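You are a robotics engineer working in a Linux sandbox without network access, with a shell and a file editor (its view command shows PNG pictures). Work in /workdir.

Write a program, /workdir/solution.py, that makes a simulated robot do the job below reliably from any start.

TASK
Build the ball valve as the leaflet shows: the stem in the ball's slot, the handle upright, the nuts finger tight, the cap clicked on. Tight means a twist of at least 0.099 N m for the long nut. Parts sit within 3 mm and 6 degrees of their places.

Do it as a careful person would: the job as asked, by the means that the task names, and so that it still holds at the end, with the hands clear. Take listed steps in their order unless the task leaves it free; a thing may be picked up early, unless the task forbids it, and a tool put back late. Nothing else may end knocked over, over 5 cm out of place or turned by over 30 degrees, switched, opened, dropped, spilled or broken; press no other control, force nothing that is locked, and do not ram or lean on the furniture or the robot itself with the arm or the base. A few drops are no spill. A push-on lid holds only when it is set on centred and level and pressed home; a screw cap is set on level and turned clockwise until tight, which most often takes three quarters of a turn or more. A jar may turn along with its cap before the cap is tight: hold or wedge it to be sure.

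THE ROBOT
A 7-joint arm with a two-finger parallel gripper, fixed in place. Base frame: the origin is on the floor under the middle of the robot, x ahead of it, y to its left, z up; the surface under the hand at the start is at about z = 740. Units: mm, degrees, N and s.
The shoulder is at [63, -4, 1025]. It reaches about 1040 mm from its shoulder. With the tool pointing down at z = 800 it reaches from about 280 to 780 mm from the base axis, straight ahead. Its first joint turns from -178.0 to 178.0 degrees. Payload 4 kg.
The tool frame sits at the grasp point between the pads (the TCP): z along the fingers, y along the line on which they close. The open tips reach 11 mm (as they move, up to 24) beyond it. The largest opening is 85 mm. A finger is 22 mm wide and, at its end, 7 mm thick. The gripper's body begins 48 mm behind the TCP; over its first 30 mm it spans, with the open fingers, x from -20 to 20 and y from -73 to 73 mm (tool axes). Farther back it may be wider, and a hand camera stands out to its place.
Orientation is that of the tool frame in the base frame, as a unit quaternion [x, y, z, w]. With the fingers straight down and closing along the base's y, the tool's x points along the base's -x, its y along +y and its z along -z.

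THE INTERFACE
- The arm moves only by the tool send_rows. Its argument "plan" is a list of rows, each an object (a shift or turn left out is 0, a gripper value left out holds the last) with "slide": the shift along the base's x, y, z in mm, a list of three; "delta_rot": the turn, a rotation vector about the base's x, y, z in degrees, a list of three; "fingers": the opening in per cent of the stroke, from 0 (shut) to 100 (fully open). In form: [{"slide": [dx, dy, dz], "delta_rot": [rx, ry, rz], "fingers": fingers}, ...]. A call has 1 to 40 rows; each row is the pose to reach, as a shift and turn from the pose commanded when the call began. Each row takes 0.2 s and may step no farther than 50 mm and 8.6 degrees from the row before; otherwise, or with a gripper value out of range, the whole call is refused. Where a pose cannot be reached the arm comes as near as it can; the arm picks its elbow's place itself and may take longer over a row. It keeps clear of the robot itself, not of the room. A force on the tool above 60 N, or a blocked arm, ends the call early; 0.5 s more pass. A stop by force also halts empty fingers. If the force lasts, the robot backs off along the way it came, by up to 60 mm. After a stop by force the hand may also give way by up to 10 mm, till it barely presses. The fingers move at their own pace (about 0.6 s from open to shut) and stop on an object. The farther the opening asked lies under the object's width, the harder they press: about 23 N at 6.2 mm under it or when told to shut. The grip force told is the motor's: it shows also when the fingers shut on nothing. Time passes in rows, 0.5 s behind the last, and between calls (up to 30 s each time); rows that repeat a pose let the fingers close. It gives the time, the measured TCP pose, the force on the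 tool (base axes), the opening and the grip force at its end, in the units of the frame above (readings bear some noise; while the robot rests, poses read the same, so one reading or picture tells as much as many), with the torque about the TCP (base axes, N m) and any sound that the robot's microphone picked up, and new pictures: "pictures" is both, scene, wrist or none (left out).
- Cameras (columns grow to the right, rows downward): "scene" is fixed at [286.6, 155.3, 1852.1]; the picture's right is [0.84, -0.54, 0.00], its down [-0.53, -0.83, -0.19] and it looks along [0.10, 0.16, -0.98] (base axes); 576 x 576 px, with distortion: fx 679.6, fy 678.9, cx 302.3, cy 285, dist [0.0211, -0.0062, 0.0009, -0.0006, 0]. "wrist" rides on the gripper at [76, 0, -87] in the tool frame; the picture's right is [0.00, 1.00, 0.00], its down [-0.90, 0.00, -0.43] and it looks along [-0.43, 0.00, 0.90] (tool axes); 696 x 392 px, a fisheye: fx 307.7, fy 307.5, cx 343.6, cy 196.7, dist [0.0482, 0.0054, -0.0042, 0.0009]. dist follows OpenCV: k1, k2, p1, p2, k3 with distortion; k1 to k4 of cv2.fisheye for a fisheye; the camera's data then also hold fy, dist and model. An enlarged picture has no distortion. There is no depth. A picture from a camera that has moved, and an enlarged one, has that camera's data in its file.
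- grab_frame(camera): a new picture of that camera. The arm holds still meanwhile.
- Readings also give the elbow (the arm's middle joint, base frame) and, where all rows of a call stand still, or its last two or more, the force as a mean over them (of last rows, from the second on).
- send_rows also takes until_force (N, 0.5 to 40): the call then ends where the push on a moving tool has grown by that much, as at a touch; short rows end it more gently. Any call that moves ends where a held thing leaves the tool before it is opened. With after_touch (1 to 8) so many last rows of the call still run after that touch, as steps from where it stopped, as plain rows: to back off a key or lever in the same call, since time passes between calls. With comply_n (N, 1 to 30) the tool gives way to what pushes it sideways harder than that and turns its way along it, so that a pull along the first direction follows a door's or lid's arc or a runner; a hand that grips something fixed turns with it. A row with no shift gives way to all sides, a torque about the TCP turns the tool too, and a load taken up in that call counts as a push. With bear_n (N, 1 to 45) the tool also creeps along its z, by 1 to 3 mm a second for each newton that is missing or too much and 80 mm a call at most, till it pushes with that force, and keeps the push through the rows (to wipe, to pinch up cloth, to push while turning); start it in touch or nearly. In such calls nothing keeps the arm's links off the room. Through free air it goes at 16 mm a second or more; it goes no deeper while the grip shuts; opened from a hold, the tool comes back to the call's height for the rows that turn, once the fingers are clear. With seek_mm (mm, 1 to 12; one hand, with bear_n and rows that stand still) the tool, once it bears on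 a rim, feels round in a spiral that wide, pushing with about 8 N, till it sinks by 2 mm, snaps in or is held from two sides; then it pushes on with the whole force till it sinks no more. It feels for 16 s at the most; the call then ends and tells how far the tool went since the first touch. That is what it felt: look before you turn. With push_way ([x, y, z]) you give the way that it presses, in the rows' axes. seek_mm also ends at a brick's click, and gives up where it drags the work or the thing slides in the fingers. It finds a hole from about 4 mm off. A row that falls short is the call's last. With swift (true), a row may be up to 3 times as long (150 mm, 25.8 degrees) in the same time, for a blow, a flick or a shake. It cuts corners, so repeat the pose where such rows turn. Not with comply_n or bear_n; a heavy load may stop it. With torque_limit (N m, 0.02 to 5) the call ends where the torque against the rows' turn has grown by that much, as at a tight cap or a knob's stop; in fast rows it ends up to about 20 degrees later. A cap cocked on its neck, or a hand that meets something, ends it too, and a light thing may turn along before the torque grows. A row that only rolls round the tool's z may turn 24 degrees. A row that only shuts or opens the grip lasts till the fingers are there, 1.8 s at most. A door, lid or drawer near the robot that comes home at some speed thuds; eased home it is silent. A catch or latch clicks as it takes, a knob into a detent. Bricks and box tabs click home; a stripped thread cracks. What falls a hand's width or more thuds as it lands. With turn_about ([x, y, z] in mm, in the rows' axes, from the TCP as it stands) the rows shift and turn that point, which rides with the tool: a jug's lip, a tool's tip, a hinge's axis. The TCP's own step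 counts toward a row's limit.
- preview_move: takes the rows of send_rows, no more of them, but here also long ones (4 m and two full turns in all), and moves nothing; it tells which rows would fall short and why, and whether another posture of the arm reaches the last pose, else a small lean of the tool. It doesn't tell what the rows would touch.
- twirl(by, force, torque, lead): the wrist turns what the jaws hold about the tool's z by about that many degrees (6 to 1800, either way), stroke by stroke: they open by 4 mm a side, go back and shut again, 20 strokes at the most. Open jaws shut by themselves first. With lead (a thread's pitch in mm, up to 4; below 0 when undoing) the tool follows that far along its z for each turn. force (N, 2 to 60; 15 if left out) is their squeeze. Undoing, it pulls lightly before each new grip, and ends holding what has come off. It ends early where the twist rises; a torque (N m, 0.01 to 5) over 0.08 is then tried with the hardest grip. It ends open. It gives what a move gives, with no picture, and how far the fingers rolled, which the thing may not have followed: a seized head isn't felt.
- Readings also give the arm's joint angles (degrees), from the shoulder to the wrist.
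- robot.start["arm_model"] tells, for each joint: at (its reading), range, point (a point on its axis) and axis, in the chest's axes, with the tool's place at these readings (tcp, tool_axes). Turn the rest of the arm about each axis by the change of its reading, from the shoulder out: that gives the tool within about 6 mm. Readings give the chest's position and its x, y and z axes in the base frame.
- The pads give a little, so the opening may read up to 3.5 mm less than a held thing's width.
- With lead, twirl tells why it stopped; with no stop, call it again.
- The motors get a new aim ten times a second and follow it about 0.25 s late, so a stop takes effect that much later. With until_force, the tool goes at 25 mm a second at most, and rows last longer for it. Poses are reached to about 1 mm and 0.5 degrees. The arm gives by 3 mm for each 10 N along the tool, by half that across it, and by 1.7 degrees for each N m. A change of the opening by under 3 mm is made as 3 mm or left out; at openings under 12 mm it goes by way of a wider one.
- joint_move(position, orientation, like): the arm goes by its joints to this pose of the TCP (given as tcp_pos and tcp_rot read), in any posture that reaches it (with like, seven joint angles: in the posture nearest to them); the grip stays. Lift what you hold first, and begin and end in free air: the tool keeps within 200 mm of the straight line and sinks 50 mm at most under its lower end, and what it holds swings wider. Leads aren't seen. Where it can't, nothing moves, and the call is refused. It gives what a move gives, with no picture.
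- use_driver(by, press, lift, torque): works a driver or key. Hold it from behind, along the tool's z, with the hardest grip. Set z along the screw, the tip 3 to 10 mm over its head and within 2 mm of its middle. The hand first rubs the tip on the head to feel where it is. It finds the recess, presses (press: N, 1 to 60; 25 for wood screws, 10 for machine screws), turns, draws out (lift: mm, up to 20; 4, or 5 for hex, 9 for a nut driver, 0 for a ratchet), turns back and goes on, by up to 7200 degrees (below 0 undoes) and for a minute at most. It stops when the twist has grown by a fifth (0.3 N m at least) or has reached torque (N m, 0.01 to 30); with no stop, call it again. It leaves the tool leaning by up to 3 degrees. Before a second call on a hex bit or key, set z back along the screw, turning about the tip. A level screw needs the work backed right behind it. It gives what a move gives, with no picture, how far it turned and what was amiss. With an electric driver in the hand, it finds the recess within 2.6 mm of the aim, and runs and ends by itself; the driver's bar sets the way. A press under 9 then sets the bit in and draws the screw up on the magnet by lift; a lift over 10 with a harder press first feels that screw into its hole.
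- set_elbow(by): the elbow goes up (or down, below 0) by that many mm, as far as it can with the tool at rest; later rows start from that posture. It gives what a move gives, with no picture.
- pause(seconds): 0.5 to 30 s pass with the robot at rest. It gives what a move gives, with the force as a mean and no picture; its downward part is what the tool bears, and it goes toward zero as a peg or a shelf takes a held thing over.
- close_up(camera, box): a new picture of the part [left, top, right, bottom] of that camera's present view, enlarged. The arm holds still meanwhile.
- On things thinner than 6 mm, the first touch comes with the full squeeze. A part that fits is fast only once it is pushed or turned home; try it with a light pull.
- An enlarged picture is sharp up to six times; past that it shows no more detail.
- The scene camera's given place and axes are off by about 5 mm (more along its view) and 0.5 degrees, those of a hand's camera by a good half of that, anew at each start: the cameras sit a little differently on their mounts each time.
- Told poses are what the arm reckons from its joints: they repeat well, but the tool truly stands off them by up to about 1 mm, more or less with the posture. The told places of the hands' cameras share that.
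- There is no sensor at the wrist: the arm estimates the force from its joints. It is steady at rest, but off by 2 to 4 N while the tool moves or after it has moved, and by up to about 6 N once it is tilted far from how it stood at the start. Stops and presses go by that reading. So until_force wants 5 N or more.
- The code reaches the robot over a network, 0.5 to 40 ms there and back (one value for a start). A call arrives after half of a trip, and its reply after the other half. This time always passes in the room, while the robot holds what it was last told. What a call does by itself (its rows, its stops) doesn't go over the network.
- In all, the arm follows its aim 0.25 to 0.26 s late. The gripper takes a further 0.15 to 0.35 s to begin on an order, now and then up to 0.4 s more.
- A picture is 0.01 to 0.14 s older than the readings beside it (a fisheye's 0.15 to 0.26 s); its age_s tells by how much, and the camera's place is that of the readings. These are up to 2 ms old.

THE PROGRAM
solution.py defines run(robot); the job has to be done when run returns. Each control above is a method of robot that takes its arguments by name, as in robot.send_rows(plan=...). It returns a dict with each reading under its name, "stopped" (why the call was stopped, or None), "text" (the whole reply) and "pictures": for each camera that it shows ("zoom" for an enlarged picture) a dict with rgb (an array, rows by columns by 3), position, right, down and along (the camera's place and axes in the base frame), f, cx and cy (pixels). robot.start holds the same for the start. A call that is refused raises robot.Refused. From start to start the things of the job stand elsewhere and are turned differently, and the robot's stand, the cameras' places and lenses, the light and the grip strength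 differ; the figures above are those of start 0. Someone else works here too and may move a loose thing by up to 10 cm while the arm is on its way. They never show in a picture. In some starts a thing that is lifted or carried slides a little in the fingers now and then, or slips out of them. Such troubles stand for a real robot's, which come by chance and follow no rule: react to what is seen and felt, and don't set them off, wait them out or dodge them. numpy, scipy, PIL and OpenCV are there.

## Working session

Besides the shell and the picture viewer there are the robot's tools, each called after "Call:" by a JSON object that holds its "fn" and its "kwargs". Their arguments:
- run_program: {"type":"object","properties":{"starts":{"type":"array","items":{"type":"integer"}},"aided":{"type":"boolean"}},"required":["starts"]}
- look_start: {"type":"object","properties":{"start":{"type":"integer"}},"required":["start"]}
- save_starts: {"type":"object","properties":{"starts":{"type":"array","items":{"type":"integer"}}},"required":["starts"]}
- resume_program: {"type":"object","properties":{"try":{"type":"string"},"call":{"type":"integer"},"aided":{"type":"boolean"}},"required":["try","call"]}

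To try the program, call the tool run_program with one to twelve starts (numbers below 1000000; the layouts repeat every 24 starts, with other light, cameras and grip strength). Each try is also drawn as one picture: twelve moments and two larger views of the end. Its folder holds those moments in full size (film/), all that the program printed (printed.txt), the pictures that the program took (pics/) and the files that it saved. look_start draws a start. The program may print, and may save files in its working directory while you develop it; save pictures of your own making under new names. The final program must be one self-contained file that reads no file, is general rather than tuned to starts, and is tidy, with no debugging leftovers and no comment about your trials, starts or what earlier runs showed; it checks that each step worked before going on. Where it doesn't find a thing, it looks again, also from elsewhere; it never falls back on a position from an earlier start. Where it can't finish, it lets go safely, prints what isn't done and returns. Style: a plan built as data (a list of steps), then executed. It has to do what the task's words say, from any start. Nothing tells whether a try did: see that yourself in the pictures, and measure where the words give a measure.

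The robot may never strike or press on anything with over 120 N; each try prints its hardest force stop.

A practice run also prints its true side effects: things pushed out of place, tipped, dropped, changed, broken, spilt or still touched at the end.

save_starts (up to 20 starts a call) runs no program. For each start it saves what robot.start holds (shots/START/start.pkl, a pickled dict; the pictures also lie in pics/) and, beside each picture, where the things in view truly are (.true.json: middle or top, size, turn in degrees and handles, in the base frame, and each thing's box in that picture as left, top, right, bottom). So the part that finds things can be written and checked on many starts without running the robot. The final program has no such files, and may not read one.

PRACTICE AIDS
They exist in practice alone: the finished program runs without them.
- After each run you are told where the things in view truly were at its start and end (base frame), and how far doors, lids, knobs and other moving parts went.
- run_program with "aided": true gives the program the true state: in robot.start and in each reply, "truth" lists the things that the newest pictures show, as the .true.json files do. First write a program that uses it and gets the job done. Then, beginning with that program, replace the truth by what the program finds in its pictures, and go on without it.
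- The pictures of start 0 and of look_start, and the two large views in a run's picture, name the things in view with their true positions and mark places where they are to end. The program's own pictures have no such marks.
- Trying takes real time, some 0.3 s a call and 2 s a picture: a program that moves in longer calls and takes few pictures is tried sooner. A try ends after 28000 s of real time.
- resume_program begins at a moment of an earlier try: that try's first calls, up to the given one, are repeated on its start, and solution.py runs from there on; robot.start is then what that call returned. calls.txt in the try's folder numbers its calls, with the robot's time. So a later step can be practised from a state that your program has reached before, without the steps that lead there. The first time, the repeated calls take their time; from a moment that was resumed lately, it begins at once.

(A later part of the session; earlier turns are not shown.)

Call:
{"fn": "run_program", "kwargs": {"starts": [13], "aided": true}}

```text
start 13: the program ran to its end; ended at 50 s after 38 calls; force stops 0; side effects: none; picture: runs/007_start13/film.png
truly, at the start (base frame, mm): body seal middle [580.0, 222.0, 755.0], turned -94.0 degrees; body seal middle [575.0, 304.0, 755.0], turned -90.0 degrees; ball seat middle [349.0, -65.0, 746.0], turned -109.0 degrees; ball seat middle [443.0, 277.0, 745.0], turned -85.0 degrees; slotted ball middle [390.0, 83.0, 756.0], turned 170.0 degrees; centre body middle [351.0, 209.0, 763.0], turned 152.0 degrees; upper valve end middle [490.0, 373.0, 755.0], turned -1.0 degrees; stud washer middle [560.0, -125.0, 747.0], turned -96.0 degrees; stud washer middle [580.0, -160.0, 755.0], turned -90.0 degrees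; stud washer middle [540.0, -179.0, 747.0], turned -81.0 degrees; stud washer middle [553.0, -243.0, 747.0], turned -107.0 degrees; valve stem middle [400.0, -123.0, 752.0], turned -93.0 degrees; gland ring middle [415.0, -159.0, 757.0], turned -90.0 degrees; wing handle middle [415.0, -211.0, 781.0], turned -90.0 degrees; long nut middle [484.0, 207.0, 746.0], turned -58.0 degrees; long nut middle [419.0, -394.0, 746.0], turned -30.0 degrees
truly, at the end (base frame, mm): body seal middle [580.0, 222.0, 755.0], turned -94.0 degrees; body seal middle [575.0, 304.0, 755.0], turned -90.0 degrees; ball seat middle [349.0, -65.0, 746.0], turned -109.0 degrees; ball seat middle [443.0, 277.0, 745.0], turned -85.0 degrees; slotted ball middle [390.0, 83.0, 756.0], turned 170.0 degrees; centre body middle [351.0, 209.0, 763.0], turned 152.0 degrees; upper valve end middle [490.0, 373.0, 755.0], turned -1.0 degrees; stud washer middle [560.0, -125.0, 747.0], turned -96.0 degrees; stud washer middle [580.0, -160.0, 755.0], turned -90.0 degrees; stud washer middle [540.0, -179.0, 747.0], turned -81.0 degrees; stud washer middle [553.0, -243.0, 747.0], turned -107.0 degrees; valve stem middle [400.0, -123.0, 752.0], turned -93.0 degrees; gland ring middle [415.0, -159.0, 757.0], turned -90.0 degrees; wing handle middle [415.0, -211.0, 781.0], turned -90.0 degrees; long nut middle [484.0, 207.0, 746.0], turned -58.0 degrees; long nut middle [419.0, -394.0, 746.0], turned -30.0 degrees
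t', 'centre': [419.0, -394.0, 746.0], 'size': [13.0, 15.0, 24.0], 'yaw': -30.0, 'tilt': 90, 'foot_top_z': [740.0, 753.0]}], 'pictures': {}}
{'stopped': None, 'text': 'every row is in reach', 'every row is in reach': '', 'truth': [{'name': 'body seal', 'centre': [580.0, 222.0, 755.0], 'size': [58.0, 58.0, 3.0], 'yaw': -94.0, 'tilt': 0, 'foot_top_z': [754.0, 757.0]}, {'name': 'body seal', 'centre': [575.0, 304.0, 755.0], 'size': [58.0, 58.0, 3.0], 'yaw': -90.0, 'tilt': 0, 'foot_top_z': [754.0, 757.0]}, {'name': 'ball seat', 'centre': [349.0, -65.0, 746.0], 'size': [41.0, 41.0, 11.0], 'yaw': -109.0, 'tilt': 0, 'foot_top_z': [740.0, 751.0]}, {'name': 'ball seat', 'centre': [443.0, 277.0, 745.0], 'size': [41.0, 41.0, 11.0], 'yaw': -85.0, 'tilt': 180, 'foot_top_z': [740.0, 751.0]}, {'name': 'slotted ball', 'centre': [390.0, 83.0, 756.0], 'size': [41.0, 41.0, 32.0], 'yaw': 170.0, 'tilt': 0, 'foot_top_z': [740.0, 772.0]}, {'name': 'centre body', 'centre': [351.0, 209.0, 763.0], 'size': [74.0, 83.0, 46.0], 'yaw': 152.0, 'tilt': 0, 'foot_top_z': [740.0, 786.0]}, {'name': 'upper valve end', 'centre': [490.0, 373.0, 755.0], 'size': [80.0, 80.0, 29.0], 'yaw': -1.0, 'tilt': 0, 'foot_top_z': [740.0, 769.0]}, {'name': 'stud washer', 'centre': [560.0, -125.0, 747.0], 'size': [17.0, 17.0, 2.0], 'yaw': -96.0, 'tilt': 0, 'foot_top_z': [746.0, 748.0]}, {'name': 'stud washer', 'centre': [580.0, -160.0, 755.0], 'size': [17.0, 17.0, 2.0], 'yaw': -90.0, 'tilt': 0, 'foot_top_z': [754.0, 756.0]}, {'name': 'stud washer', 'centre': [540.0, -179.0, 747.0], 'size': [17.0, 17.0, 2.0], 'yaw': -81.0, 'tilt': 0, 'foot_top_z': [746.0, 748.0]}, {'name': 'stud washer', 'centre': [553.0, -243.0, 747.0], 'size': [17.0, 17.0, 2.0], 'yaw': -107.0, 'tilt': 0, 'foot_top_z': [746.0, 748.0]}, {'name': 'valve stem',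 'centre': [400.0, -123.0, 752.0], 'size': [12.0, 12.0, 56.0], 'yaw': -93.0, 'tilt': 90, 'foot_top_z': [746.0, 758.0]}, {'name': 'gland ring', 'centre': [415.0, -159.0, 757.0], 'size': [22.0, 22.0, 10.0], 'yaw': -90.0, 'tilt': 90, 'foot_top_z': [746.0, 768.0]}, {'name': 'wing handle', 'centre': [415.0, -211.0, 781.0], 'size': [18.0, 69.0, 8.0], 'yaw': -90.0, 'tilt': 90, 'foot_top_z': [746.0, 815.0]}, {'name': 'long nut', 'centre': [484.0, 207.0, 746.0], 'size': [13.0, 15.0, 24.0], 'yaw': -58.0, 'tilt': 90, 'foot_top_z': [740.0, 753.0]}, {'name': 'long nut', 'centre': [419.0, -394.0, 746.0], 'size': [13.0, 15.0, 24.0], 'yaw': -30.0, 'tilt': 90, 'foot_top_z': [740.0, 753.0]}], 'pictures': {}}
```

```bash
cd /workdir; head -38 runs/007*/printed.txt | cut -c1-170
```

```text
[0, 0, 0] 1 0 {} err [0.1 0.1 0.2] [-0.34 -0.11 -0.46] F [ 1.2 -3.1 -1.1] None 13.4
[0, 0, 0] 1 0 {} err [0.1 0.1 0.2] [-0.34 -0.11 -0.46] F [ 1.2 -3.1 -1.1] None 14.1
[0.2, 0, 0] 1 0 {} err [-0.1  0.1  0.2] [-0.34 -0.11 -0.46] F [ 1.3 -3.2 -1.1] None 14.8
[0.2, 0, 0] 1 0 {} err [-0.3  0.1  0.2] [-0.34 -0.11 -0.46] F [ 1.2 -3.2 -1.2] None 15.5
[0.2, 0, 0] 1 0 {} err [-0.5  0.1  0.2] [-0.34 -0.11 -0.46] F [ 1.2 -3.2 -1.1] None 16.2
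[0.5, 0, 0] 1 0 {} err [0.1 0.  0.2] [-0.34 -0.11 -0.46] F [ 1.  -2.9 -1.4] None 17.0
[0, 0.5, 0] 1 0 {} err [-0.  -0.5  0.1] [-0.34 -0.11 -0.46] F [ 1.1 -3.1 -1.5] None 17.7
[0, 0, 0.5] 1 0 {} err [-0.  -0.5 -0.3] [-0.34 -0.11 -0.46] F [ 1.1 -3.  -1.4] None 18.4
[1, 0, 0] 1 0 {} err [ 0.3 -0.7  0.5] [-0.34 -0.11 -0.46] F [ 1.  -2.7 -1.5] None 19.1
[-1, 0, 0] 1 0 {} err [-0.  -0.2  0.1] [-0.34 -0.11 -0.46] F [ 0.7 -2.2 -1.3] None 19.8
[1, 0, 0] 1 0 {} err [0.6 0.1 0.4] [-0.34 -0.11 -0.46] F [ 0.9 -2.4 -1.7] None 20.5
[-1, 0, 0] 1 0 {} err [-0.1  0.4  0.5] [-0.34 -0.11 -0.46] F [ 1.1 -2.1 -1.4] None 21.2
[0, 0, 0] 1 0 {} err [-0.   0.4  0.5] [-0.34 -0.11 -0.46] F [ 1.1 -2.  -1.4] None 22.0
[0, 0, 0] 1 5 {} err [-0.   0.4  0.5] [-0.34 -0.11 -0.46] F [ 1.1 -2.  -1.5] None 23.7
[-0.   0.4  0.5]
[0, 0, -5] 5 0 {} err [-0.1 -0.1  0.6] [-0.34 -0.11 -0.46] F [ 1.1 -1.2 -0.9] None 27.7
[0, 0, -5] 5 0 {} err [ 0.1 -0.4  0.2] [-0.34 -0.11 -0.34] F [-0.2 -0.4 -1. ] None 29.2
[0, 0, -5] 5 0 {} err [-0.4  0.   0. ] [-0.34 -0.11 -0.34] F [ 0.3 -0.5 -0.3] None 30.7
[0, 0, -5] 5 0 {} err [0.3 0.3 0.2] [-0.34 -0.11 -0.34] F [-0.8 -0.5  0.3] None 32.2
[0, 0, -25] 25 0 {'until_force': 5} err [-0.3  0.2  8.5] [-0.34 -0.11 -0.34] F [-1.   0.   0.4] stopped in row 20: the force on the tool changed by as much as was asked; 
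t: 36.8
tcp_pos: [330.9, 330.5, 764.0]
tcp_rot: [0.003, 1.0, -0.003, 0.001]
wrist_force: [-1.0, 0.0, 0.4]
torque: [-0.08, -0.14, -0.04]
opening: 24.7
grip_force: 0.0
joint angles: [21.9, 50.3, -44.8, 108.7, 51.7, 44.1, 82.9]
elbow: [359.9, 112.9, 1297.1]
joints allow a turn about the tool's z of: [360.0, -110.0]
chest position: [0.1, -0.2, 1024.8]
chest axes: [[1.0, 0.0, 0.0], [0.0, 1.0, 0.0], [0.0, 0.0, 1.0]]
stopped in row 20: the force on the tool changed by as much as was asked; the commanded pose now lies on the row's line, as far along as the tool got
[330.9 330.5 764. ] 24.102429895758377
[0, 0, 0] 1 2 {} err [0.1 0.2 0. ] [-0.34 -0.11 -0.34] F [-1.   0.1  0.4] None 37.9
[0, 0, -1] 1 2 {} err [0.2 0.1 1. ] [-0.34 -0.11 -0.34] F [-1.1 -0.3  2.9] None 39.0
[0, 0, -1] 1 2 {} err [0.2 0.2 1.9] [-0.23 -0.11 -0.34] F [-1.5 -0.8  5.1] None 40.1
[0, 0, -1] 1 2 {} err [0.2 0.4 2.9] [-0.23 -0.11 -0.34] F [-1.6 -0.9  7.3] None 41.2
```

```bash
cd /workdir; ls; ls dev dev/src runs; wc -l dev/src/*.py
```

```text
dev
mont.py
pics
runs
shots
solution.py
start0
dev:
ba.py
base.py
dump.py
e1.py
e2.py
e3.py
e4.py
geo13.pkl
geo4.pkl
lib.py
m13.pkl
m4.pkl
src
t1.py
t2.py
t3.py
t4.py
tri.py

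dev/src:
a_geom.py
b_models.py
c_view.py
d_arm.py

runs:
003_start4
004_start4
005_start4
006_start13
007_start13
  159 dev/src/a_geom.py
   16 dev/src/b_models.py
  144 dev/src/c_view.py
  110 dev/src/d_arm.py
  429 total
```

```bash
cd /workdir/dev; cat src/a_geom.py src/b_models.py src/c_view.py src/d_arm.py
```

```text
import cv2
import numpy as np
from scipy.optimize import least_squares
from scipy.spatial.transform import Rotation

# ---------------------------------------------------------------- poses (4 x 4, mm, degrees)


def shift(x=0.0, y=0.0, z=0.0):
    T = np.eye(4)
    T[:3, 3] = x, y, z
    return T


def turn(x=0.0, y=0.0, z=0.0):
    """The pose that turns by this rotation vector."""
    T = np.eye(4)
    T[:3, :3] = Rotation.from_rotvec([x, y, z], degrees=True).as_matrix()
    return T


def inv(T):
    return np.linalg.inv(T)


def apply(T, points):
    return np.asarray(points, float) @ T[:3, :3].T + T[:3, 3]


def rotvec(T):
    return Rotation.from_matrix(T[:3, :3]).as_rotvec(degrees=True)


def placed(T, position):
    """The same orientation at another position."""
    T = T.copy()
    T[:3, 3] = position
    return T


def norm(v):
    return np.linalg.norm(v, axis=-1)


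def unit(v):
    return v / (norm(v)[..., None] + 1e-12)


def wrap(angle, period=360.0):
    return (angle + period / 2) % period - period / 2


def heading(v):
    return np.degrees(np.arctan2(v[1], v[0]))


def angle_between(a, b):
    return np.degrees(np.arccos(np.clip(unit(np.asarray(a, float)) @ unit(np.asarray(b, float)), -1, 1)))


# ---------------------------------------------------------------- shapes


def outline(sides, half_x, half_y=None, corner=None):
    """A convex outline as its sides' directions and distances; a rounded rectangle with `corner`."""
    a = np.arange(sides) * 2 * np.pi / sides
    normals = np.stack([np.cos(a), np.sin(a)], 1)
    if half_y is None:
        return normals, np.full(sides, float(half_x))
    corner = corner or 0.0
    return normals, np.abs(normals) @ [half_x - corner, half_y - corner] + corner


ROUND = outline(36, 0)


class Solid:
    """An outline swept along z and grown by the profile's (z, offset) pairs; a hole takes stuff away."""

    def __init__(self, shape, profile, at=None, hole=False):
        self.normals, self.reach = shape
        self.profile = np.array(profile, float)
        self.at = np.eye(4) if at is None else at
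        self.back = inv(self.at)
        self.hole = hole

    def contains(self, points, grow):
        p = apply(self.back, points)
        z, offset = self.profile.T
        if self.normals is ROUND[0]:
            out = np.hypot(p[..., 0], p[..., 1])
        else:
            out = (p[..., :2] @ self.normals.T - self.reach).max(-1)
        if self.hole:
            return (out < np.interp(p[..., 2], z, offset) - grow) & (p[..., 2] > z[0] - 1) & (p[..., 2] < z[-1] + 1)
        return (out < np.interp(p[..., 2], z, offset) + grow) & (p[..., 2] > z[0] - grow) & (p[..., 2] < z[-1] + grow)

    def edges(self, spacing):
        """Points on the facets' edges, each with its direction and the normals of its two faces."""
        n, after = self.normals, np.roll(self.normals, -1, 0)
        z, offset = self.profile.T
        corner = np.linalg.inv(np.stack([n, after], 1))
        reach = np.stack([self.reach, np.roll(self.reach, -1)], 1)
        xy = np.einsum('kab,ikb->ika', corner, reach + offset[:, None, None])
        v = np.dstack([xy, np.broadcast_to(z[:, None], xy.shape[:2])])
        side = np.dstack([np.diff(z)[:, None, None] * n, np.repeat(-np.diff(offset)[:, None], len(n), 1)])
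        side = unit(side) * (-1 if self.hole else 1)
        cap = np.tile([0.0, 0.0, 1.0], (1, len(n), 1))
        faces = np.concatenate([-cap, side, cap])
        rings = np.roll(v, 1, 1), v, faces[:-1], faces[1:]
        ribs = v[:-1], v[1:], side, np.roll(side, -1, 1)
        a, b, n1, n2 = (np.concatenate([r.reshape(-1, 3), m.reshape(-1, 3)]) for r, m in zip(rings, ribs))
        count = np.maximum(np.round(norm(b - a) / spacing), norm(b - a) > 0.2 * spacing).astype(int)
        k = np.repeat(np.arange(len(a)), count)
        share = (np.arange(len(k)) - np.repeat(np.cumsum(count) - count, count) + 0.5) / count[k]
        R = self.at[:3, :3].T
        return apply(self.at, a[k] + (b - a)[k] * share[:, None]), unit(b - a)[k] @ R, n1[k] @ R, n2[k] @ R


def slab(shape, z0, z1, grow=0.0, bevel=0.0, at=None, hole=False):
    """A straight solid whose two rims are bevelled."""
    rim = grow + (bevel if hole else -bevel)
    profile = [(z0, rim), (z0 + bevel, grow), (z1 - bevel, grow), (z1, rim)] if bevel else [(z0, grow), (z1, grow)]
    return Solid(shape, profile, at, hole)


def box(x0, x1, y0, y1, z0, z1, bevel=0.0, hole=False):
    return slab(outline(4, (x1 - x0) / 2, (y1 - y0) / 2), z0, z1, 0, bevel, shift((x0 + x1) / 2, (y0 + y1) / 2), hole)


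class Model:
    """A thing's shape, with the edges that a camera may see of it."""
    SIGHT = np.concatenate([[0.8, 1.5, 2.5], np.arange(4, 110, 3.0)])

    def __init__(self, solids, spacing=1.0):
        self.solids = solids
        parts = [s.edges(spacing) for s in solids]
        keep = np.concatenate([~self.contains(p[0], -0.25) & self.contains(p[0], 0.25) for p in parts])
        self.points, self.tangents, self.n1, self.n2 = (np.concatenate(c)[keep] for c in zip(*parts))
        self.crease = (self.n1 * self.n2).sum(1) < 0.88
        self.radius = norm(self.points).max()

    def contains(self, points, grow=0.0):
        inside = np.zeros(points.shape[:-1], bool)
        for s in self.solids:
            inside = inside & ~s.contains(points, grow) if s.hole else inside | s.contains(points, grow)
        return inside

    def visible(self, T, eye, screens=()):
        """Indices and weights of the edge points seen from `eye`; screens are (model, pose) in the way."""
        sight = unit(apply(inv(T), eye) - self.points)
        a, b = (sight * self.n1).sum(1) > 0, (sight * self.n2).sum(1) > 0
        k = np.flatnonzero((a != b) | (a & b & self.crease))
        rays = self.points[k, None] + sight[k, None] * self.SIGHT[:, None]
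        hidden = self.contains(rays[:, self.SIGHT < 2 * self.radius], -0.2).any(1)
        for model, pose in screens:
            hidden |= model.contains(apply(inv(pose) @ T, rays), 0.3).any(1)
        k = k[~hidden]
        return k, np.where(a[k] != b[k], 1.0, 0.5)


# ---------------------------------------------------------------- the valve's parts (z along each part's axis)

STUDS = [(-29.0, 29.0), (29.0, 29.0), (-29.0, -29.0), (29.0, -29.0)]
FORWARD = turn(x=-90)      # lays a solid's z along y
SIDEWAYS = turn(y=90)      # lays a solid's z along x
FIXTURE = Model([
    slab(outline(16, 75, 58, 6), 0, 8, 0, 1),
    slab(outline(16, 40, 40, 12), 28, 36, 0, 1),
    *[Solid(ROUND, [(36, 4), (110.8, 4), (112, 2.8)], shift(x, y)) for x, y in STUDS],
    *[slab(ROUND, 8, 9.5, 7.5, at=shift(x, y)) for x in (-64, 64) for y in (-47, 47)],
    *[box(x - 15, x + 15, -14, 14, 8, 26) for x in (-36, 36)],
    Solid(ROUND, [(36, 23.8), (41, 23.8), (42, 22.8)]),
    Solid(ROUND, [(20, 12), (39, 12), (39.01, 21), (41, 21), (42, 22)], hole=True),
], 2.0)


# ---------------------------------------------------------------- pictures


class View:
    """A picture with its camera; `mount` corrects the camera's told pose."""

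    def __init__(self, picture, mount=np.eye(4)):
        self.data = picture
        self.rgb = picture['rgb'].astype(np.float32)
        told = np.eye(4)
        told[:3] = np.stack([picture[k] for k in ('right', 'down', 'along', 'position')], 1)
        told[:3, :3] = Rotation.from_matrix(told[:3, :3]).as_matrix()
        self.told = told
        self.pose = told @ mount
        self.fields = {}

    @property
    def eye(self):
        return self.pose[:3, 3]

    def project(self, points, pose=None):
        p, d = apply(inv(self.pose if pose is None else pose), points), self.data
        x, y, z = p[..., 0], p[..., 1], p[..., 2]
        if d.get('model') == 'fisheye':
            r = np.hypot(x, y) + 1e-9
            t = np.arctan2(r, z)
            scale = t * np.polyval([*d['dist'][::-1], 1], t * t) / r
            u, v = x * scale, y * scale
        else:
            u, v = x / np.maximum(z, 1), y / np.maximum(z, 1)
            if 'dist' in d:
                k1, k2, p1, p2, k3 = d['dist']
                r2 = np.minimum(u * u + v * v, 1)
                scale = 1 + r2 * (k1 + r2 * (k2 + r2 * k3))
                u, v = (u * scale + 2 * p1 * u * v + p2 * (r2 + 2 * u * u),
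                        v * scale + 2 * p2 * u * v + p1 * (r2 + 2 * v * v))
        return np.stack([d['cx'] + d['f'] * u, d['cy'] + d.get('fy', d['f']) * v], -1)

    def shows(self, uv, margin=3):
        h, w = self.rgb.shape[:2]
        return (uv[..., 0] > margin) & (uv[..., 0] < w - 1 - margin) & (uv[..., 1] > margin) & (uv[..., 1] < h - 1 - margin)

    def scale(self, point):
        """Pixels per mm at this point."""
        return self.data['f'] / max(apply(inv(self.pose), point)[2], 1)

    def tone(self):
        """The picture, smoothed, with its dark tones spread."""
        if 'tone' not in self.fields:
            self.fields['tone'] = cv2.GaussianBlur(np.sqrt(self.rgb + 10) * 20, (0, 0), 1.0)
        return self.fields['tone']

    def grain(self, blur):
        """The edges' doubled direction, weighted by their strength and spread by `blur` pixels."""
        blur = round(2 ** (round(2 * np.log2(max(blur, 0.7))) / 2), 2)
        if blur not in self.fields:
            self.fields[blur] = edge_field(self.tone(), blur)
        return self.fields[blur]

    def trace(self, model, T, screens=()):
        """The model's visible edge points, their places and normals in the picture, and their weights."""
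        k, weight = model.visible(T, self.eye, screens)
        points = model.points[k]
        uv = self.project(apply(T, points))
        along = self.project(apply(T, points + 0.1 * model.tangents[k])) - uv
        weight = weight * np.minimum(norm(along) / (0.1 * self.scale(T[:3, 3])), 1)
        seen = self.shows(uv)
        return points[seen], uv[seen], unit(along[seen])[:, ::-1] * [1, -1], weight[seen]

    def nearest_edge(self, uv, normal, reach):
        """How far along each normal the best edge lies (pixels), and how distinct it is (0 to 1)."""
        n = int(np.ceil(reach)) + 2
        steps = np.arange(-n, n + 1.0)
        line = uv[:, None] + normal[:, None] * steps[:, None]
        side = normal[:, None, ::-1] * [1.5, -1.5]
        left, middle, right = (sample(self.tone(), line + k * side) for k in (-1, 0, 1))
        across = norm(np.gradient(left + middle + right, axis=1)) / 3
        power = np.maximum(across - norm(left - right) / 3, 0)
        peak = np.zeros_like(power, bool)
        peak[:, 1:-1] = (across[:, 1:-1] >= across[:, :-2]) & (across[:, 1:-1] > across[:, 2:])
        merit = peak * power / (power + 8) * np.exp(-(steps / reach) ** 2)
        best = np.clip(merit.argmax(1), 1, 2 * n - 1)
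        rows = np.arange(len(uv))
        a, b, c = (across[rows, best + k] for k in (-1, 0, 1))
        fine = np.clip(0.5 * (a - c) / np.minimum(a - 2 * b + c, -1e-6), -0.5, 0.5)
        found = power[rows, best] * peak[rows, best]
        return steps[best] + fine, found ** 2 / (found ** 2 + 9)


def sample(image, uv):
    flat = uv.reshape(-1, uv.shape[-2], 2).astype(np.float32)
    out = cv2.remap(image, flat, None, cv2.INTER_LINEAR, borderMode=cv2.BORDER_REPLICATE)
    return out.reshape(uv.shape[:-1] + image.shape[2:])


def edge_field(tone, blur):
    gx, gy = (cv2.Sobel(tone, cv2.CV_32F, a, 1 - a, scale=0.125) for a in (1, 0))
    xx, yy, xy = (gx * gx).sum(2), (gy * gy).sum(2), (gx * gy).sum(2)
    field = np.dstack([xx - yy, 2 * xy]) / (xx + yy + 16)[..., None]
    return cv2.GaussianBlur(field, (0, 0), blur) * np.hypot(1, blur / 2)


def doubled(normal):
    return np.stack([normal[..., 0] ** 2 - normal[..., 1] ** 2, 2 * normal[..., 0] * normal[..., 1]], -1)


def fit(model, T, views, spread, reaches=(1.6, 0.9, 0.5), screens=(), axes=np.eye(4)):
    """Pull the model's edges onto the pictures' edges. `spread` is how unsure the pose is in its three
    shifts and three turns, along `axes`. Returns the pose and the share of edges that agree with it."""
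    start, x = T, np.zeros(6)
    spread = np.maximum(np.array(spread, float), 1e-4)

    def moved(x):
        step = axes[:3, :3] @ x[:3], axes[:3, :3] @ x[3:]
        return placed(turn(*step[1]) @ start, start[:3, 3] + step[0])

    agree = 0.0
    for reach in reaches:
        traces = [(view, view.trace(model, moved(x), screens)) for view in views]
        traces = [(view, t) for view, t in traces if len(t[0]) > 8]
        if not traces:
            return T, 0.0
        for _ in range(3):
            T = moved(x)
            nudged = [moved(x + 0.01 * e) for e in np.eye(6)]
            rows, gaps, weights, shares = [], [], [], []
            for view, (points, _, normal, weight) in traces:
                scale = view.scale(T[:3, 3])
                uv = view.project(apply(T, points))
                gap, distinct = view.nearest_edge(uv, normal, max(reach * scale, 2))
                rows.append(np.stack([((view.project(apply(N, points)) - uv) * normal).sum(1) for N in nudged], 1) * 100 / scale)
                gaps.append(gap / scale)
                weights.append(weight * distinct)
                shares.append(weight)
            J, gap, weight, share = (np.concatenate(c) for c in (rows, gaps, weights, shares))
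            step = np.zeros(6)
            for _ in range(4):
                w = weight / (1 + ((gap - J @ step) / (0.4 * reach)) ** 2) * 600 / share.sum()
                step = np.linalg.solve(J.T @ (J * w[:, None]) + np.diag(spread ** -2), J.T @ (w * gap) - x / spread ** 2)
            x = x + step
            agree = (weight * np.exp(-((gap - J @ step) / 0.4) ** 2)).sum() / share.sum()
    return moved(x), agree


# ---------------------------------------------------------------- the arm

STROKE = 85.0


def hand(yaw, tilt=0.0, position=(0, 0, 0)):
    """The tool pointing down, its camera looking along `yaw`, its fingers leaning that way by `tilt`."""
    return shift(*position) @ turn(z=yaw) @ turn(y=180 - tilt)


def hand_yaw(T):
    return heading(T[:3, 1]) - 90


def fingertip(opening):
    """How far the fingertips reach beyond the TCP."""
    return np.sqrt(57.5 ** 2 - (opening / 2 - 5.6) ** 2) - 33.0


class Arm:
    """Moves the tool and takes the hand camera's pictures."""

    def __init__(self, robot):
        self.robot = robot
        self.state = robot.start
        self.mount = np.eye(4)
        self.wide = robot.start['pictures']['wrist']
        self.camera = inv(self.pose) @ View(self.wide).told
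        model = robot.start['arm_model']
        self.hub = (np.array(robot.start['chest position']) + model['point'][0] @ np.array(robot.start['chest axes']))

    @property
    def pose(self):
        T = shift(*self.state['tcp_pos'])
        T[:3, :3] = Rotation.from_quat(self.state['tcp_rot']).as_matrix()
        return T

    @property
    def opening(self):
        return self.state['opening']

    @property
    def force(self):
        return np.array(self.state['wrist_force'])

    def roll(self, T):
        """The last joint's angle that this pose takes with the elbow straight up."""
        return wrap(180 + hand_yaw(T) - heading(T[:3, 3] - self.hub))

    def swing(self, T):
        """The turn about the vertical that leads to T without winding the last joint past its end."""
        now, joint = self.pose, self.state['joint angles'][6]
        wound = joint + wrap(self.roll(now) - joint)
        goal = min(self.roll(T) + np.array([-360, 0, 360]), key=lambda a: abs(a - wound) + 16 * max(abs(a) - 175, 0))
        return goal - wound + wrap(heading(T[:3, 3] - self.hub) - heading(now[:3, 3] - self.hub))

    @staticmethod
    def between(A, B, step=45.0, swing=None):
        """Poses from A to B, a row apart."""
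        swing = wrap(hand_yaw(B) - hand_yaw(A)) if swing is None else swing
        rest = rotvec(turn(z=-swing) @ B @ inv(A))
        way = B[:3, 3] - A[:3, 3]
        n = int(max(1, np.ceil(norm(way) / step), np.ceil((abs(swing) + norm(rest)) / 8)))
        return [placed(turn(z=swing * k / n) @ turn(*rest * k / n) @ A, A[:3, 3] + way * k / n) for k in range(1, n + 1)]

    def rows(self, poses, start, opening=None):
        rows = [{'slide': (T[:3, 3] - start[:3, 3]).tolist(), 'delta_rot': rotvec(T @ inv(start)).tolist()} for T in poses]
        return rows if opening is None else [dict(row, fingers=float(np.clip(opening / STROKE * 100, 0, 100))) for row in rows]

    def follow(self, poses, opening=None, **options):
        """Go through these poses. Returns why the arm stopped, or None."""
        start = self.pose
        while poses:
            turned = np.cumsum([norm(rotvec(b @ inv(a))) for a, b in zip([start] + poses, poses)])
            n = min(40, int((turned < 170).sum()))
            self.state = self.robot.send_rows(plan=self.rows(poses[:n], start, opening), **options)
            if self.state['stopped'] or 'out of reach' in self.state['text']:
                return self.state['stopped'] or 'out of reach'
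            start, poses = poses[n - 1], poses[n:]
        return None

    def go(self, T, opening=None, step=45.0, **options):
        return self.follow(self.between(self.pose, T, step), opening, **options)

    def settle(self, T):
        """Take out what is left between the tool and T."""
        for _ in range(3):
            if norm(self.pose[:3, 3] - T[:3, 3]) < 0.2 and norm(rotvec(T @ inv(self.pose))) < 0.25:
                break
            self.follow(self.between(self.pose, T) + [T])

    def grip(self, opening):
        self.state = self.robot.send_rows(plan=[{'fingers': float(np.clip(opening / STROKE * 100, 0, 100))}])

    def look(self, point, half):
        """An enlarged picture of what lies within `half` mm of the point."""
        lens, pose = View(self.wide), self.pose @ self.camera
        u, v = lens.project(point, pose @ self.mount)
        height, width = lens.rgb.shape[:2]
        size = np.clip(half / norm(point - pose[:3, 3]) * self.wide['f'], width / 14, height / 2 - 1)
        u, v = np.clip(u, size, width - size), np.clip(v, size, height - size)
        reply = self.robot.close_up(camera='wrist', box=[float(c) for c in (u - size, v - size, u + size, v + size)])
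        return View(reply['pictures']['zoom'], self.mount)

    def viewing(self, point, distance, yaw, tilt):
        """The tool pose that has the point on the camera's axis."""
        T = hand(yaw, tilt)
        return placed(T, point - apply(T @ self.camera, [0, 0, distance]))
```

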